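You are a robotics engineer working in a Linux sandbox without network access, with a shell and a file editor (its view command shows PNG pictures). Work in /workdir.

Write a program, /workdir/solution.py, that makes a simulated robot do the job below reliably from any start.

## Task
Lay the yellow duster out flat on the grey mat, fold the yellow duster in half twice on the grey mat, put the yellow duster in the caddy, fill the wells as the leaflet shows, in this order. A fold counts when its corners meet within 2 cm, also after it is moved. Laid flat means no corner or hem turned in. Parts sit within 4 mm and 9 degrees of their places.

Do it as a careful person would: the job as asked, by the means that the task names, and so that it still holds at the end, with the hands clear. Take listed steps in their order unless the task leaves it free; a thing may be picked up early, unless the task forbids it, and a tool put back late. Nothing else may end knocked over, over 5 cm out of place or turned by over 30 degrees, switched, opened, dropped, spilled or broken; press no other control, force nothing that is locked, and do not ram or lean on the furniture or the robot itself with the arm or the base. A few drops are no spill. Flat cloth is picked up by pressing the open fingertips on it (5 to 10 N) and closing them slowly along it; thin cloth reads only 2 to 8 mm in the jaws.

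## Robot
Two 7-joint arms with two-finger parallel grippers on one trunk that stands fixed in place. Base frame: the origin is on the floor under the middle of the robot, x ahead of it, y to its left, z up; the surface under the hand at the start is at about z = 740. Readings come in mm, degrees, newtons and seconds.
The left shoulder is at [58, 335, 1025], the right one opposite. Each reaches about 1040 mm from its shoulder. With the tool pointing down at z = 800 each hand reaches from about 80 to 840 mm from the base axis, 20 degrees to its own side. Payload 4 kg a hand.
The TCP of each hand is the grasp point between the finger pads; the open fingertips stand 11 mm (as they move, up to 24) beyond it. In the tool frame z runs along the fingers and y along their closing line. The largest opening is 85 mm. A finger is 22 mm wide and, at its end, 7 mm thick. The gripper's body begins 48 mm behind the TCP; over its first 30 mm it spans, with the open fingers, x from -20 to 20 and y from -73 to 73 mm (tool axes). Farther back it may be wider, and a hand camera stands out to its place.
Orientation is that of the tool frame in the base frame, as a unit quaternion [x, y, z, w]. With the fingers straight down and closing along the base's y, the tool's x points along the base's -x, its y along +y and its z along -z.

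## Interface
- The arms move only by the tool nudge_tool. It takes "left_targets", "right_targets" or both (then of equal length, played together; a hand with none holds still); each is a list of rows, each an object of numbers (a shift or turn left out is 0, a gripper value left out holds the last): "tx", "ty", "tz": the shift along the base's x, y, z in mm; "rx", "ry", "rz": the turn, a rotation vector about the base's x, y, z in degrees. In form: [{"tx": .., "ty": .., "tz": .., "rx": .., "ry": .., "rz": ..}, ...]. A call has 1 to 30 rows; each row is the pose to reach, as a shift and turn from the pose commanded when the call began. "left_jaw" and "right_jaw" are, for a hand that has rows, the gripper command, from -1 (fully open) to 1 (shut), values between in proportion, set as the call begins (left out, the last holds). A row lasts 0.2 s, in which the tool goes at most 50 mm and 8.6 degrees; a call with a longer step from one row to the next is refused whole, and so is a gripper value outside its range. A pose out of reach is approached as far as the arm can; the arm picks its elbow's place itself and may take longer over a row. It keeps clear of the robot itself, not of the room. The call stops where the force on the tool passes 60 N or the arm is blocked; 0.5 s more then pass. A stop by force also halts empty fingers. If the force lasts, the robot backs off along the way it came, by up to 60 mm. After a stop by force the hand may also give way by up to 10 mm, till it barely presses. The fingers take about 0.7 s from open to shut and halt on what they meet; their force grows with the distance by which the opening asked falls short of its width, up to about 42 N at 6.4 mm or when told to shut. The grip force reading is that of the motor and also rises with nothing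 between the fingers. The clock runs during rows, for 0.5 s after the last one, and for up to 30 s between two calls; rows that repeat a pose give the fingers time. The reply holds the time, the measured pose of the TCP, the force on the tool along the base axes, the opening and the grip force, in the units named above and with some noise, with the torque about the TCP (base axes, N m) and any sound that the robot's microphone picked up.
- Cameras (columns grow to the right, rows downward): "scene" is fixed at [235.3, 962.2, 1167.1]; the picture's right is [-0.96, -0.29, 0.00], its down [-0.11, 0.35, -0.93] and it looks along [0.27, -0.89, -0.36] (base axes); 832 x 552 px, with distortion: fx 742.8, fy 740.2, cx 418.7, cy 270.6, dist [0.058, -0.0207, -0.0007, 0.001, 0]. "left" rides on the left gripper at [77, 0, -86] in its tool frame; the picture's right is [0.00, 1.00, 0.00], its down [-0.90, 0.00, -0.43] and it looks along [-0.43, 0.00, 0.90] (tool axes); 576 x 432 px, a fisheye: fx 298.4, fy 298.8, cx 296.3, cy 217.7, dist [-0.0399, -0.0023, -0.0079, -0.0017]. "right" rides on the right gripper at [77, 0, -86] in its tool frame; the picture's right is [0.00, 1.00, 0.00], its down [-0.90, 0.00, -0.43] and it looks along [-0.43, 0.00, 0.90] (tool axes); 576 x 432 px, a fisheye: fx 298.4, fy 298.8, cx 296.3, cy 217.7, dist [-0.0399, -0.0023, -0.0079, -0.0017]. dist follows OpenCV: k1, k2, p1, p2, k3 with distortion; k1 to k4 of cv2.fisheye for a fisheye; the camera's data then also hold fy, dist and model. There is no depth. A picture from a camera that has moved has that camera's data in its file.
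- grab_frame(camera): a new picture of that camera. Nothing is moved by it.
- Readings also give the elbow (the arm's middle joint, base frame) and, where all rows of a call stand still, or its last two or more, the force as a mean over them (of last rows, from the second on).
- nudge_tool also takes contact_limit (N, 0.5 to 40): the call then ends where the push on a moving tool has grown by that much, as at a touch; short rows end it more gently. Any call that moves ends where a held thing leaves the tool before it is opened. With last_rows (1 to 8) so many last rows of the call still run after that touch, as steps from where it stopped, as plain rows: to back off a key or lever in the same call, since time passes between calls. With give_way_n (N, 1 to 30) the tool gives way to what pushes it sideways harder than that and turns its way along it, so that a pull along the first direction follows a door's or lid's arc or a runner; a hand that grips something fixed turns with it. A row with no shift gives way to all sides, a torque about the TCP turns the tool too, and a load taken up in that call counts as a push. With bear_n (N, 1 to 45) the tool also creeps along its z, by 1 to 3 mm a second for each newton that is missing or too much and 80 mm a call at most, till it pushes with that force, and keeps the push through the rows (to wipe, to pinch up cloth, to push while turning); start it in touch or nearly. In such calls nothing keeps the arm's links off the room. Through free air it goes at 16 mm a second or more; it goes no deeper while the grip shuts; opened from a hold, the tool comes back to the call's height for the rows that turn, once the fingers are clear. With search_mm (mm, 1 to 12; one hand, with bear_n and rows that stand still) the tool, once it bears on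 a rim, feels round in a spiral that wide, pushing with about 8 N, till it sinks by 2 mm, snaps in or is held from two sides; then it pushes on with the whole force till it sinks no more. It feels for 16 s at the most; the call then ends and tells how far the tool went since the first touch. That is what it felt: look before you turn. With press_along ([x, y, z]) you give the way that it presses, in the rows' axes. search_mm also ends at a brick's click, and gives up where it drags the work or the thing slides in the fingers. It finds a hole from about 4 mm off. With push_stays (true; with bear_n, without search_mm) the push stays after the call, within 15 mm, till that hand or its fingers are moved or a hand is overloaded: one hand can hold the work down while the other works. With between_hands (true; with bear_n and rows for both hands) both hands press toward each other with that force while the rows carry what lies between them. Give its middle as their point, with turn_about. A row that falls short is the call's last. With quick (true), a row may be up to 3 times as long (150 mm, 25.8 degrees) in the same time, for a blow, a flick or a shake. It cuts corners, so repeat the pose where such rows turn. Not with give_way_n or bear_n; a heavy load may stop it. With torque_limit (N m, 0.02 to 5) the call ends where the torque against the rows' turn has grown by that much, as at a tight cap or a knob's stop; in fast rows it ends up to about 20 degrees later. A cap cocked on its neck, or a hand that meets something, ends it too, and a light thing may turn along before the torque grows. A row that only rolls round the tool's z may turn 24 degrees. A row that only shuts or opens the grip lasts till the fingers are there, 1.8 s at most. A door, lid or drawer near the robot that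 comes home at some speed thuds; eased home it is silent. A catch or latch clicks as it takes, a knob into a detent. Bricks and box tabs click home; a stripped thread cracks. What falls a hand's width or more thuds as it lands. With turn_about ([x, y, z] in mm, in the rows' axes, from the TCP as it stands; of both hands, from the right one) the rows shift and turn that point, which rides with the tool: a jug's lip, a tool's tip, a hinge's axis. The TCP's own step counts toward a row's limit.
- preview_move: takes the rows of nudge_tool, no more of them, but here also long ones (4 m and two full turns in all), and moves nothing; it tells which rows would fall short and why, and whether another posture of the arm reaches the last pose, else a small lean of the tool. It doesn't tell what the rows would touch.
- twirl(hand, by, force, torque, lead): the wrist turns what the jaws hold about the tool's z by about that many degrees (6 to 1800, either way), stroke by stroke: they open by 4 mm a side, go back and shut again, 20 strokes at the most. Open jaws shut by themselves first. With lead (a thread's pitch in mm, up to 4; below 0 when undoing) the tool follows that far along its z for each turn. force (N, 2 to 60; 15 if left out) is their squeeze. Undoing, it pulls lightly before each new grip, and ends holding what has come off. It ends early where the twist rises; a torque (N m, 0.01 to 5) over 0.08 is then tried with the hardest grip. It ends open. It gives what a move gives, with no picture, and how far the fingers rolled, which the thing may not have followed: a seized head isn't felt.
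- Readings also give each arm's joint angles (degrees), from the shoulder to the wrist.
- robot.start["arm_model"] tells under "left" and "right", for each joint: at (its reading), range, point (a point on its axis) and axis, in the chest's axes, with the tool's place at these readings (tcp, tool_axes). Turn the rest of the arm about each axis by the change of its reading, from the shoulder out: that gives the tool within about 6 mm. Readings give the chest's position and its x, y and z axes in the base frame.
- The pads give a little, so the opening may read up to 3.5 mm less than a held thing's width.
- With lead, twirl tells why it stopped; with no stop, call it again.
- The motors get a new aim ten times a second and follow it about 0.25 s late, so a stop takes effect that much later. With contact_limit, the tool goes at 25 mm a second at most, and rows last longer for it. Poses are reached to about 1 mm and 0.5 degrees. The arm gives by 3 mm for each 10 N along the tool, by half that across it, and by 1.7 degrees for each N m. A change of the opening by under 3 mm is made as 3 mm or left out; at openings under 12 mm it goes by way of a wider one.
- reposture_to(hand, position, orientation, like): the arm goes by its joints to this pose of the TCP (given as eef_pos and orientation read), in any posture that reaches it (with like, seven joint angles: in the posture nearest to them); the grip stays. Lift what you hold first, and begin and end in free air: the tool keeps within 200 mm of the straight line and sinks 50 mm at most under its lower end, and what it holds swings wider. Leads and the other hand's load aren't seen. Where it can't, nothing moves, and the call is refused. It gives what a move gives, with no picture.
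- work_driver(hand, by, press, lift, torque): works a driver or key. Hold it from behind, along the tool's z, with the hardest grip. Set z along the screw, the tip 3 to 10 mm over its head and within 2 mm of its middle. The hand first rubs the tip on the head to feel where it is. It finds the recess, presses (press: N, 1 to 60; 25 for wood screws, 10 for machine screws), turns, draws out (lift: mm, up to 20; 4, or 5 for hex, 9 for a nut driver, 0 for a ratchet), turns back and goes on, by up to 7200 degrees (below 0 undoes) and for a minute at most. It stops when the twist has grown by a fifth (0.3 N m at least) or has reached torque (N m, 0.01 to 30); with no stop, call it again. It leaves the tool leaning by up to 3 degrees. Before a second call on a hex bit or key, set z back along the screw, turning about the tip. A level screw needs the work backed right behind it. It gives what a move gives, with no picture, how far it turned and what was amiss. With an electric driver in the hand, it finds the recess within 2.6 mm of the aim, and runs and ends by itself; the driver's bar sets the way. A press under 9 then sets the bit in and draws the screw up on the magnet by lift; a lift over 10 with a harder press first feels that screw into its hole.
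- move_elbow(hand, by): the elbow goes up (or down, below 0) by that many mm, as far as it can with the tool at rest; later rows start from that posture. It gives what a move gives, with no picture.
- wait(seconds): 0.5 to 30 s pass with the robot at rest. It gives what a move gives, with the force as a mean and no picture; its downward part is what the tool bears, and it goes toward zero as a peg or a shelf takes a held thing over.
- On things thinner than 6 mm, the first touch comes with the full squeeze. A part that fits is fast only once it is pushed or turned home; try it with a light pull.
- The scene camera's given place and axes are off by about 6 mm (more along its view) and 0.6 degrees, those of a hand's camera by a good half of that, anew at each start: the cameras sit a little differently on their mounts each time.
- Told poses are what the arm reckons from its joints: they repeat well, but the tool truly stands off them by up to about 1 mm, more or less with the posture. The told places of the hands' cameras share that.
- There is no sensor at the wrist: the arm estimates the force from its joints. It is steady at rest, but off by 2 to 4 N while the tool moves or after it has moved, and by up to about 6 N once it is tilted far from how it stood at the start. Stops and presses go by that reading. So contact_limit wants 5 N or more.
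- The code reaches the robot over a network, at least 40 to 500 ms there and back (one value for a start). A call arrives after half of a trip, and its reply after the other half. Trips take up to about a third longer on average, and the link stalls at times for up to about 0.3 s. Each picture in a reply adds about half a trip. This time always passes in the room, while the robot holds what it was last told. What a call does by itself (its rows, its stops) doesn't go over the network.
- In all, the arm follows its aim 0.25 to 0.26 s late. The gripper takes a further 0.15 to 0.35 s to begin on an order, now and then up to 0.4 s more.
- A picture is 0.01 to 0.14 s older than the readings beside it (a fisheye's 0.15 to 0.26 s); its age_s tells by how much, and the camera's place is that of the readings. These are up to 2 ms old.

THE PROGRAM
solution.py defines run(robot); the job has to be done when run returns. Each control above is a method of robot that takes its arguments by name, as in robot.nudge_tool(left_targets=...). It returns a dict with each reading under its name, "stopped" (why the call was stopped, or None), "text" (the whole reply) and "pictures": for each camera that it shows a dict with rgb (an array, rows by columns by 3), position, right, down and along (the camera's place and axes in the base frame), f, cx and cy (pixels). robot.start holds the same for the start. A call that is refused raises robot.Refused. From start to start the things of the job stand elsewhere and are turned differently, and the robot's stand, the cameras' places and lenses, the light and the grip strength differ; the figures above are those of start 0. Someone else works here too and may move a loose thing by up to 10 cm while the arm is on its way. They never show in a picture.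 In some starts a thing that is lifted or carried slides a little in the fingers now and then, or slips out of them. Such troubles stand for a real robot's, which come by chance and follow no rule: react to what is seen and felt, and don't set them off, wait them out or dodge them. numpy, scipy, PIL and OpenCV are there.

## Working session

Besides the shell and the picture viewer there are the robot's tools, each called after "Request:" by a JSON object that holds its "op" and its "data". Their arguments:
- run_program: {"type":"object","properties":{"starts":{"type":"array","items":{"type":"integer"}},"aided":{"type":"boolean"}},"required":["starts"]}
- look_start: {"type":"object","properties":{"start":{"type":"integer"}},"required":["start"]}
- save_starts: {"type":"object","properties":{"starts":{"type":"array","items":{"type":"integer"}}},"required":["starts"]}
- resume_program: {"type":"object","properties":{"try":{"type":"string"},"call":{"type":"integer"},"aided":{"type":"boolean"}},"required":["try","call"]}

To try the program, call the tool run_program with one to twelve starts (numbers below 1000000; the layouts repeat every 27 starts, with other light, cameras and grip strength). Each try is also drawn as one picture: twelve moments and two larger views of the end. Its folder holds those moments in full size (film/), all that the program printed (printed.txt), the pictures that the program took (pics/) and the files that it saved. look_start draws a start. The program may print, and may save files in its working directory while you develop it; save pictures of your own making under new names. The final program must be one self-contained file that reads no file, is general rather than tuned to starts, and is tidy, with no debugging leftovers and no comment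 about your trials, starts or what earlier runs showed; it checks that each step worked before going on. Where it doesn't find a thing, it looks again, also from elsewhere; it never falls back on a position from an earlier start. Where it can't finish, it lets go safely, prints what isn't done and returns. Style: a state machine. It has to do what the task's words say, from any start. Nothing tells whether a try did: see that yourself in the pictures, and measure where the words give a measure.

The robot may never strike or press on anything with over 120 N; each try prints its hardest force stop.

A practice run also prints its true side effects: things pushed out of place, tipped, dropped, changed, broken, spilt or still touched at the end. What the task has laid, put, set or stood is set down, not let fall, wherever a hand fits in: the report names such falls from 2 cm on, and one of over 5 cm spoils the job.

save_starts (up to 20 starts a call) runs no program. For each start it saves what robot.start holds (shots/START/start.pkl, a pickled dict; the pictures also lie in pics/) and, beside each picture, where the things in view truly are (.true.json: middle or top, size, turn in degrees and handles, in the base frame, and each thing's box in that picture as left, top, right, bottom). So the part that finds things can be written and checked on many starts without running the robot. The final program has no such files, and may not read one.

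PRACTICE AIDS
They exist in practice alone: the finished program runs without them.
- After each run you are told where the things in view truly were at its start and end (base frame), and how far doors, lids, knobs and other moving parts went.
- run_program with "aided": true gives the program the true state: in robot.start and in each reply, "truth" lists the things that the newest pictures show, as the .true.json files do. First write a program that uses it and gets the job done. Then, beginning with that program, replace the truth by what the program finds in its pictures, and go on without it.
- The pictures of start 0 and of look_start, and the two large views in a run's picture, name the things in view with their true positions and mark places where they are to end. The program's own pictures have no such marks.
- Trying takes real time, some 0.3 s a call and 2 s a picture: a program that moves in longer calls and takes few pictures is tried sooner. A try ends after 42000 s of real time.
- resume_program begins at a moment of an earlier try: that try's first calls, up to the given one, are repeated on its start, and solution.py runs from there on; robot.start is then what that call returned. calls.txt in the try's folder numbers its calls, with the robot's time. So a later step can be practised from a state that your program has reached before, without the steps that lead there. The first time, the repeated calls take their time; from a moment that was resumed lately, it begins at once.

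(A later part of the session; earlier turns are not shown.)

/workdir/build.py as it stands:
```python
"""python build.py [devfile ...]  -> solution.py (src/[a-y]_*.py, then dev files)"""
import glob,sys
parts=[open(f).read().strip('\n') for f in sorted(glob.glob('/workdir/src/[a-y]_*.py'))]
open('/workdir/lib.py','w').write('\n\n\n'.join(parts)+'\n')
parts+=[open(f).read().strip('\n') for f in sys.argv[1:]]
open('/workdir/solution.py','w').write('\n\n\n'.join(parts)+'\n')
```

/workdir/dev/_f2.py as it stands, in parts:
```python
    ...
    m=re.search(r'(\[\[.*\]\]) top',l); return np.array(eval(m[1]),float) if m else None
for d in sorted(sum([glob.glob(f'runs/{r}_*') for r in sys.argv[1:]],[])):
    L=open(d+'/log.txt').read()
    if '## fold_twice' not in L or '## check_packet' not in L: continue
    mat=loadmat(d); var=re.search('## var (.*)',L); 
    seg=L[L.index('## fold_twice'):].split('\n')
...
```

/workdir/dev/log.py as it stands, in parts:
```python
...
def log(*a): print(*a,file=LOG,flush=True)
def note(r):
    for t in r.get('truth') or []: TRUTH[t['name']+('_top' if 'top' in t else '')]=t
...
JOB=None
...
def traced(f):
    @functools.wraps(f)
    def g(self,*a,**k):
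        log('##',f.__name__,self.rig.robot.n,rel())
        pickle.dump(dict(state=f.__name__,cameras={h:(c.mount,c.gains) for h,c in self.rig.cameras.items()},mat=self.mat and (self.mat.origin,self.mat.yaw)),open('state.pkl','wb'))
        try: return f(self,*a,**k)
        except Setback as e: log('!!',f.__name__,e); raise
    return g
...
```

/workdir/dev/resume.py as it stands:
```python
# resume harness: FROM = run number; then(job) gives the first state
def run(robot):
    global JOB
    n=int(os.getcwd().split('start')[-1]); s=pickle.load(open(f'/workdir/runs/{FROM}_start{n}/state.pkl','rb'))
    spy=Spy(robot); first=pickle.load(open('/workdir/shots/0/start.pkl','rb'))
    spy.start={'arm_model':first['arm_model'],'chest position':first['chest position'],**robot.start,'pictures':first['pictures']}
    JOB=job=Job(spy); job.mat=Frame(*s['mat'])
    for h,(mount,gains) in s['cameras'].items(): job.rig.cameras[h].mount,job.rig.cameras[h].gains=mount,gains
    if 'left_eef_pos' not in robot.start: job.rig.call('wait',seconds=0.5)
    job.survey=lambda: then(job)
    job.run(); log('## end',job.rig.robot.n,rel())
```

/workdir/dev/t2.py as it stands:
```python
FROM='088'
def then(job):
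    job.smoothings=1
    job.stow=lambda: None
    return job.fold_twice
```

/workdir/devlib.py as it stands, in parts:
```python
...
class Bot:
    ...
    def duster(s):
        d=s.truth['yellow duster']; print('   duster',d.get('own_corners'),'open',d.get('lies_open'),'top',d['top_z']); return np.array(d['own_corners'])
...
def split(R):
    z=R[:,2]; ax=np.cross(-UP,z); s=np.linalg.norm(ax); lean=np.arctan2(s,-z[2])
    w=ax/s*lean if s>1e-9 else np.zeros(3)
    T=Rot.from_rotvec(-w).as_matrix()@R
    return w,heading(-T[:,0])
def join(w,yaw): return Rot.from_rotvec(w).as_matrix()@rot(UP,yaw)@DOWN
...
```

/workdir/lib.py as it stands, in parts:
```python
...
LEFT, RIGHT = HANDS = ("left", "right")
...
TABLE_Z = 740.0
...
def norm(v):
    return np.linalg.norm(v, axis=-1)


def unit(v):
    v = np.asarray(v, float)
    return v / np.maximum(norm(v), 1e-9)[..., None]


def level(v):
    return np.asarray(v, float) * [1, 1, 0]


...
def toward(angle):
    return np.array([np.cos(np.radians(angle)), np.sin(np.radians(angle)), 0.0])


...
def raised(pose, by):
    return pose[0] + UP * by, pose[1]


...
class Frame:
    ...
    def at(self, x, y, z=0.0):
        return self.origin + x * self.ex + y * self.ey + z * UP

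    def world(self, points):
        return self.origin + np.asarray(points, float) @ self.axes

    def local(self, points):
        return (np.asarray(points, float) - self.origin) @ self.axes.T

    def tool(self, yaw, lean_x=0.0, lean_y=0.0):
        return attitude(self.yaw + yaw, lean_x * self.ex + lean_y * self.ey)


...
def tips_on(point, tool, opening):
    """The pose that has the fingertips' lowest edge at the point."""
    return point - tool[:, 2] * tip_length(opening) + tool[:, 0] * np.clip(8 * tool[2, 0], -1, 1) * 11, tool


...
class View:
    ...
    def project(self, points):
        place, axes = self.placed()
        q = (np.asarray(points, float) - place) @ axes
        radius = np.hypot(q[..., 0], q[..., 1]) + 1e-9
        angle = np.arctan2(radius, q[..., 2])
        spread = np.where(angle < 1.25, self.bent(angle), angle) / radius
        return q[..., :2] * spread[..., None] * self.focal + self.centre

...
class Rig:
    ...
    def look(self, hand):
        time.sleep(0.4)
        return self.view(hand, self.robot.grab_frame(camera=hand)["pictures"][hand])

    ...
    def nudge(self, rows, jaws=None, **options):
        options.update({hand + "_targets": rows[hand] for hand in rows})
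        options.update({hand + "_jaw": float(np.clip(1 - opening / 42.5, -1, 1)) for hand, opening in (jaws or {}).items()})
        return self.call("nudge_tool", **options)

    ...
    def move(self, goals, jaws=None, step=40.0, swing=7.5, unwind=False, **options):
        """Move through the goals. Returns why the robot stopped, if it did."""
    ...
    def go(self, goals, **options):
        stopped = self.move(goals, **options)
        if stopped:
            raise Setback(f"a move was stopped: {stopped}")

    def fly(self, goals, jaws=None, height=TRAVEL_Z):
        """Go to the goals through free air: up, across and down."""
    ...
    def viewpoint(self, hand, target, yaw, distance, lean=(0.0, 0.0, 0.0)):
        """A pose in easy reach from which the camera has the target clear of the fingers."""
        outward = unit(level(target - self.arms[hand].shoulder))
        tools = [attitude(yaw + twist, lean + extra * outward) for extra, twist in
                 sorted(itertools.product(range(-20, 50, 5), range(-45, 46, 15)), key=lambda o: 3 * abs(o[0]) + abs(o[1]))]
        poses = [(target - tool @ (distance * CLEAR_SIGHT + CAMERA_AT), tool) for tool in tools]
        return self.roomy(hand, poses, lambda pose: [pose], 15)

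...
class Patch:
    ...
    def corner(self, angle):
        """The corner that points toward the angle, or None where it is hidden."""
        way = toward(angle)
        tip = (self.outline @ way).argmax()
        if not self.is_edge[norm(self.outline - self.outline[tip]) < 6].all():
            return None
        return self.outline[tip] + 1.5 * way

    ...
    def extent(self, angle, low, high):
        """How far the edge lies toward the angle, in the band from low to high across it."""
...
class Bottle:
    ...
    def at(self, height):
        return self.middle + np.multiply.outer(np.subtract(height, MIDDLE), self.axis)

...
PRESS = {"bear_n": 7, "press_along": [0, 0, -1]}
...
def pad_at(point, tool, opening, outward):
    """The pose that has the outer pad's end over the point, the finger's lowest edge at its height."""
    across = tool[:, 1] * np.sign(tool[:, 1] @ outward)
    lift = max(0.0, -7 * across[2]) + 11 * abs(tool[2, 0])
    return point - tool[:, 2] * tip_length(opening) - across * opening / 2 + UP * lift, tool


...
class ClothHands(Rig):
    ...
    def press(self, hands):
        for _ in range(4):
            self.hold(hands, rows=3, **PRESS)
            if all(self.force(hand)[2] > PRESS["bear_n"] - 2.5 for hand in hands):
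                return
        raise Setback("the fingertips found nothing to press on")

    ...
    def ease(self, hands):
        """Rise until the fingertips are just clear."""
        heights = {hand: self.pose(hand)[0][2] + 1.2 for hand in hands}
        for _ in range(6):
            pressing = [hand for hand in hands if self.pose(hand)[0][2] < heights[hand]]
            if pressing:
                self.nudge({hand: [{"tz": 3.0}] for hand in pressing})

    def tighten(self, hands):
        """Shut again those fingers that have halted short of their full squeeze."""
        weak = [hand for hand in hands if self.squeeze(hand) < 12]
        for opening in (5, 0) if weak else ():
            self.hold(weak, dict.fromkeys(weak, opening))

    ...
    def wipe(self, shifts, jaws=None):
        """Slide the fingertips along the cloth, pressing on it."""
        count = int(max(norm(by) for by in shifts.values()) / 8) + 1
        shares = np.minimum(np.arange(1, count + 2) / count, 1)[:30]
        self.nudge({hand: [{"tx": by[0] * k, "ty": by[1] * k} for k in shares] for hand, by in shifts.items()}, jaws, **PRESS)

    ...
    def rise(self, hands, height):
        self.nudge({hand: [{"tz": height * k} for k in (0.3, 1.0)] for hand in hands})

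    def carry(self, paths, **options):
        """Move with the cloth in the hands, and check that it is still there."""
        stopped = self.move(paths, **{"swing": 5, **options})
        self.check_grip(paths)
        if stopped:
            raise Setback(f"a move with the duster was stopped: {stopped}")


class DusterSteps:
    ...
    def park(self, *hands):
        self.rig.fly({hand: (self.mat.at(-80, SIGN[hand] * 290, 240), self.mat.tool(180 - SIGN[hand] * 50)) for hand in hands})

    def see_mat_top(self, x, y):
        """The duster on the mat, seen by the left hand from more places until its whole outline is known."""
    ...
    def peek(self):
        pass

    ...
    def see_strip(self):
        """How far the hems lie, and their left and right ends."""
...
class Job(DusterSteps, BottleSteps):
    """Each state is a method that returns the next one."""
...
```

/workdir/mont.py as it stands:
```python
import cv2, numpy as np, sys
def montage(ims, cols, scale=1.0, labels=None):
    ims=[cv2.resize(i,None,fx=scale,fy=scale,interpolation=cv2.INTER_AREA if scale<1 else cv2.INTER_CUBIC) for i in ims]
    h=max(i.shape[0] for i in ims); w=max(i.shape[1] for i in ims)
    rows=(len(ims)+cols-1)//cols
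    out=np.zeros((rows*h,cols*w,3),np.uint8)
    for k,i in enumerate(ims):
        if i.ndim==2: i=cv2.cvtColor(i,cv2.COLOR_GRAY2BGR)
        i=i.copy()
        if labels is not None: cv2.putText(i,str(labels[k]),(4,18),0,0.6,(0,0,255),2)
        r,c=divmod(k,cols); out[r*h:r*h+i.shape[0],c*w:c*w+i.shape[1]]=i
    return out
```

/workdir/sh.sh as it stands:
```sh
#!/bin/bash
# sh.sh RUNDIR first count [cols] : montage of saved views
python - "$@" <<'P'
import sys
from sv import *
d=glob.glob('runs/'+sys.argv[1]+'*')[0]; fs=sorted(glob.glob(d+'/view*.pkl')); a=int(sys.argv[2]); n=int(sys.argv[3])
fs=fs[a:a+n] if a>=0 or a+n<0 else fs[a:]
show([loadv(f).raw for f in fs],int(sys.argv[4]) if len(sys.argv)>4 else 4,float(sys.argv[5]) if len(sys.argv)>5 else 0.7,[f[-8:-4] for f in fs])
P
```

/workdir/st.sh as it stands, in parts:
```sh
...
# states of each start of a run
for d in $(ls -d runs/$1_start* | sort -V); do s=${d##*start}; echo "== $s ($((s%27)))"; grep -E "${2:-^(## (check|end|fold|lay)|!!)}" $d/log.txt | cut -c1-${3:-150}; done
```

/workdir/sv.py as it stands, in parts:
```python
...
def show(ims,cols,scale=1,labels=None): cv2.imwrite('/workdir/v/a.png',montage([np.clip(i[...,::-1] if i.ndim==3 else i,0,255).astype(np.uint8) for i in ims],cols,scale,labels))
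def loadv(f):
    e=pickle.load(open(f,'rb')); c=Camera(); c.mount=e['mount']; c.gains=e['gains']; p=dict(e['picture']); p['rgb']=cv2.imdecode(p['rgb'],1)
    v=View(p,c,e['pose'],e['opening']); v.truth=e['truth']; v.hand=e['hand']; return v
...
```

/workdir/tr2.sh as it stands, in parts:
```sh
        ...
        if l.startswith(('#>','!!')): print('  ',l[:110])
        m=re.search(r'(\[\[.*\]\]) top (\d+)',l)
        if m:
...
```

```bash
cd /workdir; cat > f2.sh <<'E'
#!/bin/bash
# f2.sh RUN : one line a start: strip offsets, pinch moves, packet and end corners relative to c2
python - "$@" <<'P'
import glob,re,sys,numpy as np
def arr(l):
    m=re.search(r'(\[\[.*\]\]) top',l); return np.array(eval(m[1]),float) if m else None
def fmt(a): return ' '.join('%3d,%3d'%tuple(r[:2]) for r in a)
def gap(c): return np.linalg.norm(c[:,None]-c,axis=2).max()
for d in sorted(sum([glob.glob(f'runs/{r}_*') for r in sys.argv[1:]],[])):
    L=open(d+'/log.txt').read(); var=re.search('## var (.*)',L); var=var[1] if var else ''
    bad=re.findall('!! (.*)',L)
    if '## fold_twice' not in L or '## check_packet' not in L: print(d[5:],var,bad); continue
    seg=L[L.index('## fold_twice'):L.index('## check_packet')].split('\n'); b=arr(seg[0])
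    looks=[arr(l) for l in seg if ' look ' in l]; p=[q for q in looks if np.ptp(q[:,1])>200][-1]
    fin=next(arr(l) for l in L[L.index('## check_packet'):].split('\n') if ' look ' in l); end=arr(L[L.index('## end'):].split('\n')[0])
    ws=re.findall(r'#> lost (.*)',L)[1:]
    print(d[5:8],d[-3:],'%-9s'%var,'strip',fmt([b[0]-b[3],b[1]-b[2]]),'| pinched',fmt([p[0]-p[3],p[1]-p[2]]),'| packet',fmt((fin-fin[2])[[0,1,3]]),'max %2d'%gap(fin),'| end',fmt((end-end[2])[[0,1,3]]),'max %2d'%gap(end),ws,*bad)
P
E
chmod +x f2.sh; ./f2.sh 090; grep -h "#> want" runs/090_start36[3-6]/log.txt
```

```text
090 363 0 2 -6    strip  -5, -5  -7,  2 | pinched  -5, -2  -4, -3 | packet -29, -4  -1, 10 -22, -5 max 31 | end -26,  5   1, 11 -22, -5 max 28 ['[] 1.6 1.9']
090 364 5 2 -6    strip  -7,  1  -5,  2 | pinched  -6, -2 -15, -1 | packet -28,  1   0, 16 -22,  1 max 32 | end -17,  0  -4, 13 -21, -3 max 23 ['[] 1.6 2.1']
090 365 0 6 -6    strip  -5, -5  -8,  2 | pinched  -5, -3 -15, -1 | packet -20, -4  -2, 10 -14, -3 max 23 | end -22,  1  -2,  7 -18,  5 max 22 ['[] 1.6 2.0']
090 366 5 6 -6    strip  -4, -2  -8,  6 | pinched  -5, -1 -22,  2 | packet -14, 13 -31, -9 -10,  5 max 32 | end  -1, 26 -31, -8 -11,  7 max 45 ['[] 1.5 2.1']
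090 367 0 2 0     strip  -4, -2  -9,  2 | pinched  -5, -7 -13, -5 | packet -15,  2  -7, 13  -7,  1 max 15 | end -10,  3 -10, 10  -6, -3 max 14 ['[] 1.6 2.3']
090 368 5 2 0     strip   0, -1  -8,  8 | pinched  14, 12  -3, -5 | packet  30, 12   5, 16  17,  1 max 32 | end  32, 15   6, 16  14,  3 max 35 ['[] 1.6 2.3']
090 369 0 6 0     strip  -4, -5  -7,  0 | pinched  -4, -5  -7, -2 | packet -34,-15 -20,  3 -32,-13 max 37 | end -23,-15 -24, -2 -27,-17 max 32 ['[] 1.7 2.0']
090 370 5 6 0     strip  -7,  4  -7,  4 | pinched  -8, -3  -8, -1 | packet  -4, -6 -10,  4  -1, -6 max 13 | end  -2, -3 -12,  6  -1, -3 max 14 ['[] 1.6 1.9']
090 371 0 2 3     strip  -3, -6  -8,  4 | pinched   1, -6  -2, -1 | packet  16, -3   6, 10   8, -2 max 16 | end  20,  0   6,  2  10,  0 max 20 ['[] 1.6 3.2']
090 372 5 2 3     strip  -1,  0  -8,  5 | pinched   3,  1  -6, -4 | packet   9,  4  -4, 17   4,  2 max 18 | end  15,  8  -4, 14   6,  2 max 19 ['[] 1.8 2.4']
090 373 0 6 3     strip  -5, -5  -8, -2 | pinched -15, -5 -16, -4 | packet  18, -5 -17,  4  30, -1 max 47 | end  13,  0 -12,  6  24,  4 max 36 ['[] 1.7 2.5']
090 374 5 6 3     strip   0,  3  -7,  5 | pinched   3,  3   0, -7 | packet  78, -1  74,  7 -33,-41 max 117 | end  87, 34  80, 36 -59, -8 max 153 ['[] 1.7 2.0']
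#> want [-9.  1.  0.] [-10.   8.   0.]
#> want [ 1. -2.  0.] [-1.  5.  0.]
#> want [-14.   9.   0.] [-11.   9.   0.]
#> want [ 3. -1.  0.] [-7. -2.  0.]
#> want [-1.  3.  0.] [1. 3. 0.]
#> want [-7.  4.  0.] [-8. 12.  0.]
#> want [ 2. -2.  0.] [-2.  5.  0.]
#> want [-9.  8.  0.] [-12.  14.   0.]
#> want [ 2. -1.  0.] [-2.  7.  0.]
```

```bash
cd /workdir; cat > dev/x2.py <<'E'
# experiment: second fold by the strip's end, outer finger on the mat
OPEN2=38; BEYOND=4; STOP=0; TILT=5; INX={LEFT:14,RIGHT:-14}
def pinch2(self, places, opening, steps, drift):
    self.go({h:[raised(p,z) for z in (20,1)] for h,p in places.items()}); self.press(places)
    last=opening
    for gap in [*np.linspace(opening, 13, steps + 1)[1:], 0]:
        by=drift*(last-max(gap,2))/2; last=gap
        self.nudge({h:[{"tx":by[0]*k,"ty":by[1]*k} for k in ((0,1) if gap else (0,0.5,1))] for h in places}, dict.fromkeys(places,gap), **PRESS)
        if gap and abs(gap-20)<3: JOB.peek()
    self.ease(places); self.tighten(places)
def fold_twice(self):
    hem,left,right=self.see_strip()
    rig,mat,patch=self.rig,self.mat,self.duster
    def sides(y): return {LEFT:INX[LEFT]-patch.extent(180,y-15,y+15),RIGHT:patch.extent(0,y-15,y+15)+INX[RIGHT]}
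    xs,goal=sides(left-25),sides(right+25)
    ends={h:patch.extent(90,xs[h]-8,xs[h]+8) for h in HANDS}; stops={h:-patch.extent(270,goal[h]-8,goal[h]+8) for h in HANDS}
    self.note("xs",xs,'goal',goal,ends,stops)
    tools={LEFT:mat.tool(0,0,-TILT),RIGHT:mat.tool(180,0,-TILT)}
    places={h:pad_at(mat.at(xs[h],ends[h]+BEYOND,0),tools[h],OPEN2,mat.ey) for h in HANDS}
    rig.fly({h:raised(places[h],40) for h in HANDS},dict.fromkeys(HANDS,OPEN2))
    self.peek()
    pinch2(rig,places,OPEN2,5,-mat.ey)
    self.peek()
    flap=OPEN2-BEYOND; y0=left-flap; y1=right+flap+STOP
    def path(*steps):
        def pose(h,v,z,lean):
            t=np.clip((y0-v)/(y0-y1),0,1)
            return tips_on(mat.at(xs[h]+(goal[h]-xs[h])*t,v+(ends[h]-left)*(1-t)+(stops[h]-right)*t,z),mat.tool(0 if h==LEFT else 180,0,lean),0)
        return {h:[pose(h,*s) for s in steps] for h in HANDS}
    rig.carry(path((y0-10,30,-TILT)),step=10); self.peek()
    rig.carry(path((y0-50,68,0),((y0+y1)/2,82,0),(y1+50,60,0),(y1+15,25,0),(y1,12,0)),step=10); self.peek()
    rig.move(path((y1-12,12,0)),dict.fromkeys(HANDS,30),step=4); self.peek()
    rig.move(path((y1-52,12,0)),step=6); self.peek()
    rig.move(path((y1-56,80,0)),step=15)
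    return self.check_packet
Job.fold_twice=traced(fold_twice)
E
python build.py dev/log.py dev/x2.py dev/resume.py dev/t2.py
cat > lk.sh <<'E'
#!/bin/bash
grep -v "^[0-9]* nudge\|^/workdir" runs/$1*/log.txt | sed 's/look \(left\|right\)//; s/ open.*//' | awk '{k=$0; sub(/^[0-9]+ /,"",k); if(k!=p)print; p=k}' | cut -c1-160
E
chmod +x lk.sh
```

```text
(no output)
```

Request:
{"op": "resume_program", "data": {"try": "088_start351", "call": 122, "aided": true}}

```text
start 351: the program ran to its end; ended at 273 s after 48 calls; force stops 0; side effects: none; picture: runs/091_start351/film.png
truly, at the start (base frame, mm): yellow duster middle [739.0, -464.0, 741.0], its own corners [[927.0, -582.0, 741.0], [858.0, -287.0, 742.0], [562.0, -350.0, 744.0], [630.0, -644.0, 738.0]], 100% lying open; grey mat top [545.0, -169.0, 744.0], turned -91.0 degrees; caddy top [466.0, 158.0, 746.0], turned -89.0 degrees; caddy middle [515.0, 159.0, 755.0], turned -89.0 degrees; silver paint bottle middle [384.0, 324.0, 783.0], turned 54.0 degrees; gold paint bottle middle [563.0, 388.0, 783.0], turned -92.0 degrees; black paint bottle middle [565.0, 322.0, 783.0], turned 179.0 degrees; white glue bottle middle [426.0, 380.0, 792.0], turned -155.0 degrees; red paint dauber middle [505.0, 299.0, 776.0], turned -138.0 degrees; blue paint dauber middle [513.0, 457.0, 751.0], turned 176.0 degrees; green paint dauber middle [411.0, 445.0, 770.0], turned -172.0 degrees; orange paint dauber middle [483.0, 378.0, 776.0], turned -108.0 degrees; grey mat middle [545.0, -169.0, 742.0], turned -91.0 degrees; bottle board middle [523.0, 361.0, 743.0], turned -93.0 degrees; caddy leaflet middle [871.0, 126.0, 873.0], turned -99.0 degrees
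truly, at the end (base frame, mm): yellow duster middle [471.0, -236.0, 748.0], its own corners [[537.0, -334.0, 745.0], [521.0, -310.0, 749.0], [522.0, -292.0, 750.0], [540.0, -318.0, 746.0]], 29% lying open; grey mat top [545.0, -169.0, 744.0], turned -91.0 degrees; caddy top [466.0, 158.0, 746.0], turned -89.0 degrees; caddy middle [515.0, 159.0, 755.0], turned -89.0 degrees; silver paint bottle middle [384.0, 324.0, 783.0], turned 54.0 degrees; gold paint bottle middle [563.0, 388.0, 783.0], turned -92.0 degrees; black paint bottle middle [565.0, 322.0, 783.0], turned 179.0 degrees; white glue bottle middle [426.0, 380.0, 792.0], turned -155.0 degrees; red paint dauber middle [505.0, 299.0, 776.0], turned -138.0 degrees; blue paint dauber middle [513.0, 457.0, 751.0], turned 176.0 degrees; green paint dauber middle [411.0, 445.0, 770.0], turned -172.0 degrees; orange paint dauber middle [483.0, 378.0, 776.0], turned -108.0 degrees; grey mat middle [545.0, -169.0, 742.0], turned -91.0 degrees
```

```bash
cd /workdir; ./lk.sh 091; grep "nudge" runs/091_start351/log.txt | sed 's/ q\[[^]]*\]//g' | sed -n 6,24p; ./sh.sh 091 5 17 4 0.65
```

```text
## fold_twice 0 [[-7, -150, 4], [-4, 151, 4], [-14, 154, 1], [-2, -146, 4]] top 17
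3  [[-7, -150, 4], [-4, 151, 4], [-14, 154, 1], [-2, -146, 4]] top 17
#> xs {'left': -131.00000000000003, 'right': -19.5} goal {'left': -133.0, 'right': -15.5} {'left': 160.5, 'right': 152.5} {'left': -139.50000000000003, 'right':
9  [[-7, -150, 4], [-4, 151, 4], [-14, 154, 1], [-2, -146, 4]] top 17
17  [[-7, -151, 4], [-7, 136, 6], [-14, 137, 0], [-2, -147, 4]] top 14
26  [[-6, -152, 4], [-9, 123, 17], [-16, 122, 3], [-2, -148, 4]] top 20
29  [[-6, -152, 4], [-10, 109, 43], [-16, 109, 31], [-2, -148, 4]] top 43
32  [[-4, -164, 4], [-7, -113, 28], [-13, -112, 15], [-2, -148, 5]] top 32
33  [[-4, -164, 4], [-7, -113, 28], [-13, -113, 15], [-2, -148, 5]] top 32
35  [[-4, -164, 1], [-21, -141, 4], [-20, -124, 6], [-2, -148, 2]] top 32
39  [[-4, -164, 1], [-21, -141, 5], [-20, -123, 6], [-2, -148, 2]] top 21
## check_packet 42 [[-4, -164, 1], [-21, -141, 5], [-20, -123, 6], [-2, -148, 2]] top 21
46  [[-4, -164, 1], [-21, -141, 5], [-20, -123, 6], [-2, -148, 2]] top 21
#> packet [158. 168.] -6 0.256
## end 48 [[-4, -164, 1], [-21, -141, 5], [-20, -123, 6], [-2, -148, 2]] top 21
11 nudge t226 l p[417, -20, 770] F[0, 2, 2] w37.8 g0 r p[528, -31, 770] F[0, 0, 0] w37.8 g0  
12 nudge t227 l p[417, -20, 768] F[-1, 3, 7] w38.2 g1 r p[528, -29, 768] F[-2, -1, 6] w38.2 g1  
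13 nudge t228 l p[418, -19, 769] F[-1, 8, 7] w34.7 g3 r p[528, -29, 768] F[-2, 2, 7] w34.3 g2  
14 nudge t229 l p[418, -21, 769] F[-2, 9, 9] w29.2 g4 r p[528, -29, 768] F[-2, 6, 8] w30.0 g3  
15 nudge t231 l p[418, -24, 769] F[-1, 6, 6] w24.6 g3 r p[528, -33, 769] F[0, 5, 6] w23.8 g2  
16 nudge t232 l p[418, -26, 769] F[-1, 7, 8] w18.7 g3 r p[529, -39, 769] F[-1, 2, 8] w17.6 g0  
19 nudge t234 l p[418, -30, 769] F[0, 6, 6] w13.7 g3 r p[529, -39, 769] F[0, 5, 7] w12.9 g2  
20 nudge t240 l p[418, -36, 770] F[-2, 6, 9] w1.6 g22 r p[530, -44, 770] F[1, 5, 7] w6.2 g6  
21 nudge t241 l p[418, -37, 770] F[-1, 3, 4] w1.6 g21 r p[529, -46, 771] F[1, 3, 5] w5.5 g4  
22 nudge t241 l p[417, -38, 772] F[1, 2, 2] w1.6 g22  
23 nudge t242 r p[528, -48, 771] F[1, 1, 2] w4.7 g2  
24 nudge t243 r p[528, -48, 771] F[1, 1, 2] w4.7 g2  
25 nudge t248 r p[528, -48, 771] F[1, 1, 2] w4.7 g2  
28 nudge t250 l p[417, -48, 799] F[0, 2, 0] w1.6 g22 r p[528, -60, 797] F[0, -2, 0] w2.0 g22  
31 nudge t257 l p[411, -273, 779] F[4, 2, 2] w1.6 g21 r p[526, -282, 781] F[-3, 2, 2] w2.0 g22  
34 nudge t258 l p[408, -284, 780] F[0, 1, 2] w29.6 g0 r p[527, -296, 779] F[0, 1, 0] w30.0 g0  
37 nudge t260 l p[408, -317, 780] F[-1, 2, 0] w29.6 g0 r p[526, -334, 780] F[1, 1, -1] w30.0 g0  
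38 nudge t261 l p[407, -319, 780] F[-1, 2, 2] w29.6 g0 r p[526, -335, 780] F[1, 1, -1] w30.0 g0  
41 nudge t263 l p[407, -319, 793] F[-1, 4, 1] w29.6 g0 r p[526, -337, 807] F[1, 0, -1] w30.0 g0  
```

View /workdir/v/a.png

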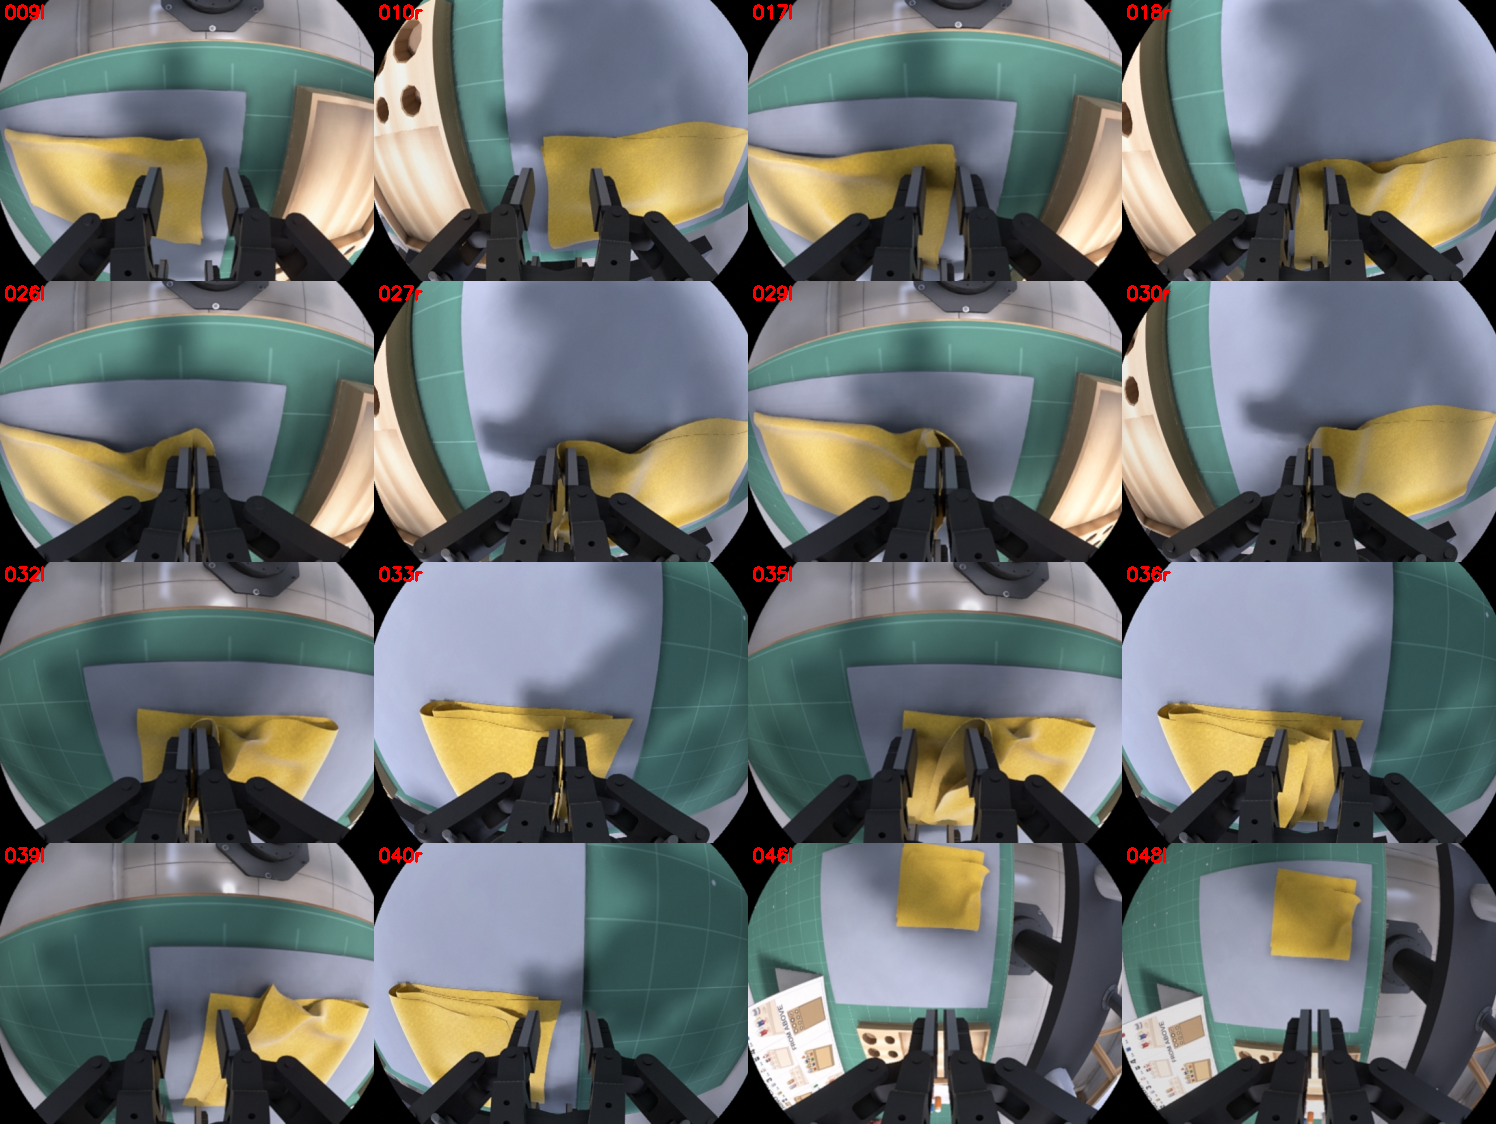

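```bash
cd /workdir; cat > dev/_cv.py <<'E'
from sv import *
import re
def seg_views(d,state,which=0):
    L=open(d+'/log.txt').read(); segs=[s for s in L.split('\n## ') if s.startswith(state)]
    if len(segs)<=which: return []
    return [loadv(f'{d}/view{int(n):03d}{h}.pkl') for n,h in re.findall(r'(\d+) look ([lr])',segs[which])]
def crop(v,ids=(0,1,2,3),r=60,k=3,mark=True):
    c=np.array(v.truth['yellow duster']['own_corners'],float); px=v.project(c); m=px[list(ids)].mean(0)
    im=cv2.warpAffine(v.raw,np.array([[k,0,k*(r-m[0])],[0,k,k*(r-m[1])]]),(2*r*k,2*r*k),flags=cv2.INTER_CUBIC)
    for i in ids if mark else ():
        p=tuple(int(x) for x in (px[i]-m+r)*k); cv2.circle(im,p,2,[(255,0,0),(0,160,0),(0,0,255),(255,0,255)][i],-1)
    return im
E
python - <<'E'
exec(open('dev/_cv.py').read())
ims=[]
for s in (363,365,367,369):
    vs=[v for v in seg_views(f'runs/090_start{s}','check_packet') if v.hand=='right']
    ims+=[crop(v) for v in vs]
show(ims,4,1)
E
```

```text
(no output)
```

View /workdir/v/a.png

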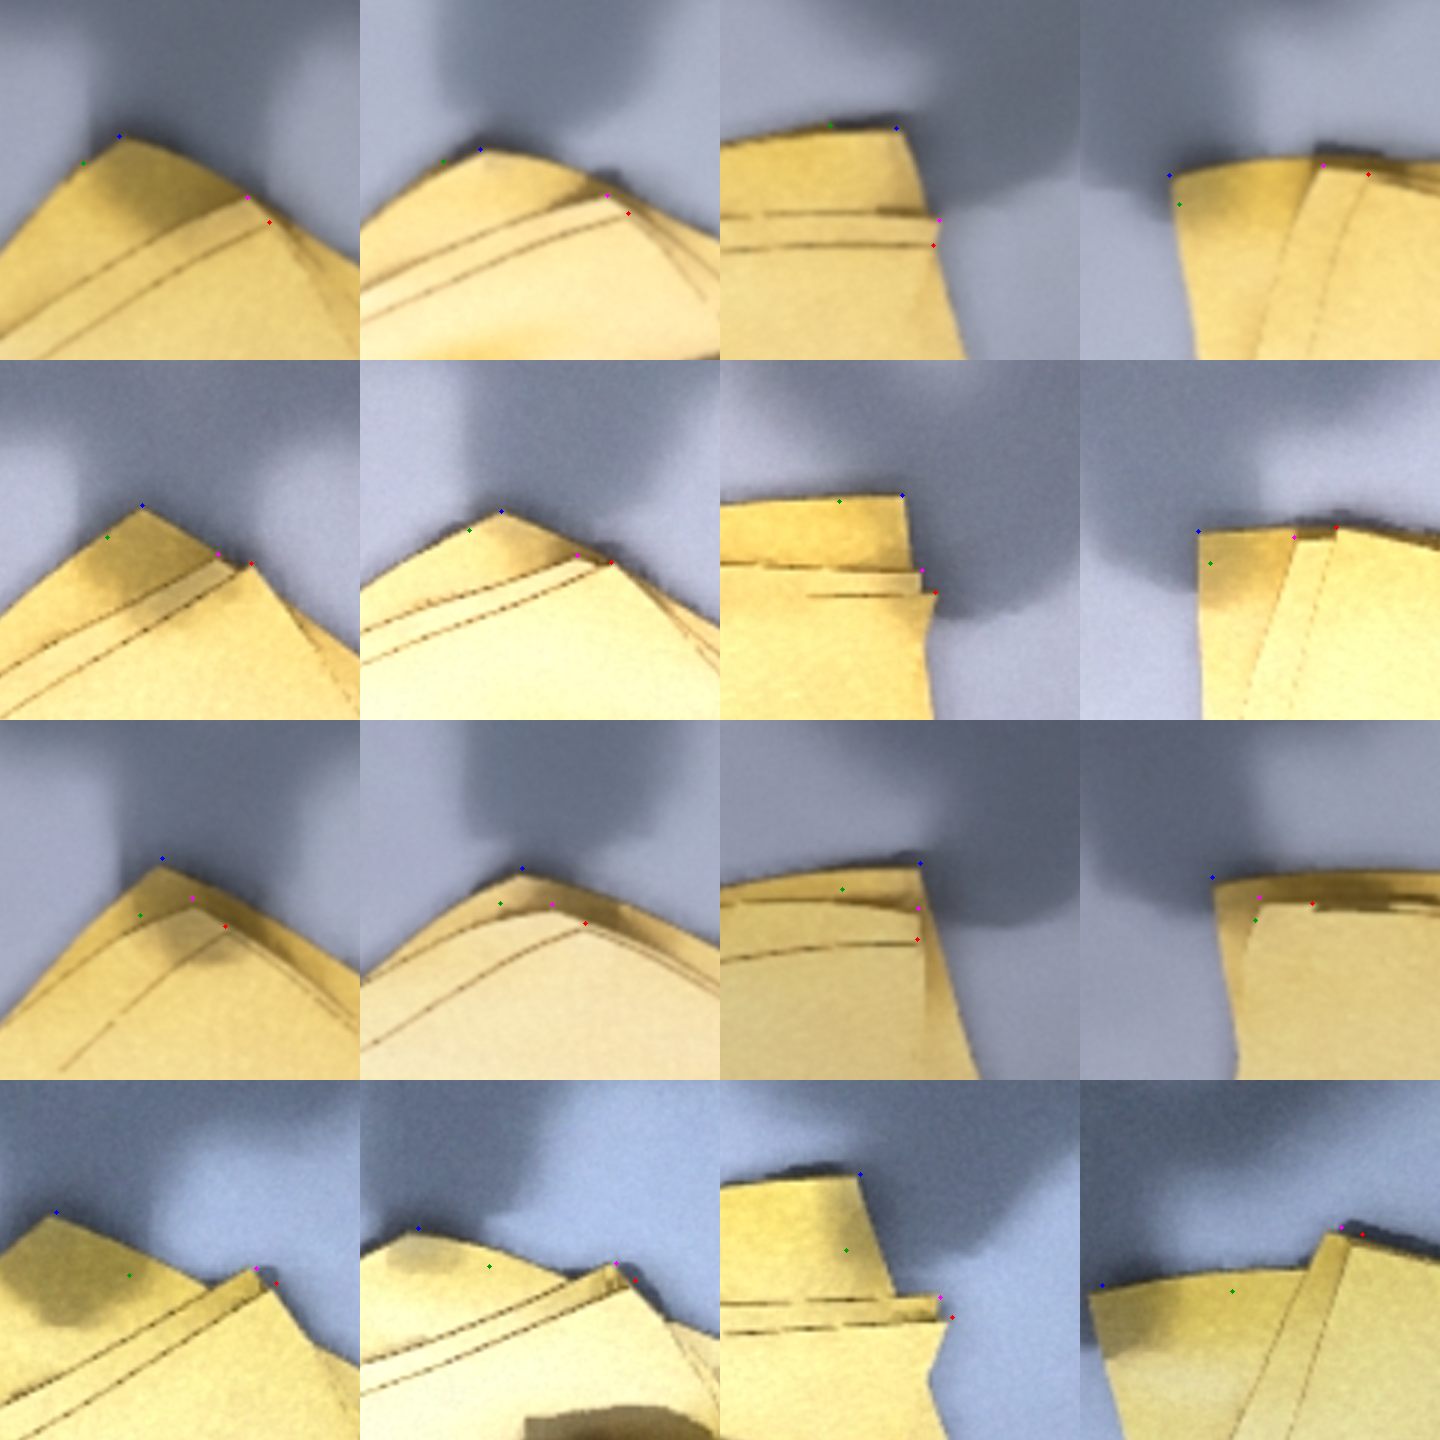

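```bash
cd /workdir; tail -n 3 runs/091_start351/calls.txt; cat > dev/x4.py <<'E'
def TC(self): return self.mat.local(TRUTH['yellow duster']['own_corners'])
def slanted(self,hand,point,angle,lean=35,distance=140):
    way=toward(self.mat.yaw+angle)
    return self.rig.viewpoint(hand,self.mat.world(point),self.mat.yaw+180+angle,distance,-lean*way)
def nip(self,hand,point,by,lean=15):
    rig,mat=self.rig,self.mat; tool=mat.tool(180,0,lean)
    pose=pad_at(mat.world(point)+mat.ey*7,tool,0,-mat.ey)
    rig.fly({hand:raised(pose,25)},{hand:0},TABLE_Z+70); rig.go({hand:raised(pose,2)}); rig.press([hand])
    rig.wipe({hand:(by+1.3*unit(by))@mat.axes}); rig.rise([hand],30)
def see_corner(self,point):
    self.rig.fly({RIGHT:slanted(self,RIGHT,point,-45)},{RIGHT:0},TABLE_Z+70); self.rig.look(RIGHT); return TC(self)
def neaten(self):
    self.park(LEFT)
    c=see_corner(self,self.duster.corner(-45)+[-10,15,0])
    for k,ref in ((1,(0,3)),(2,(0,1,3))):
        goal=level(c[list(ref)].mean(0)); by=goal-level(c[k]); self.note('nip',k,by.round())
        nip(self,RIGHT,level(c[k])+[-16,5 if k==1 else 10,2],by); c=see_corner(self,goal+[-5,8,2])
E
cat > dev/t3.py <<'E'
FROM='088'
def then(job):
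    job.duster=job.see_mat_top(-75,-60)
    return lambda: neaten(job)
E
python build.py dev/log.py dev/x4.py dev/resume.py dev/t3.py
```

```text
168 271.6 s grab_frame
169 272.8 s nudge_tool
170 273.3 s grab_frame
```

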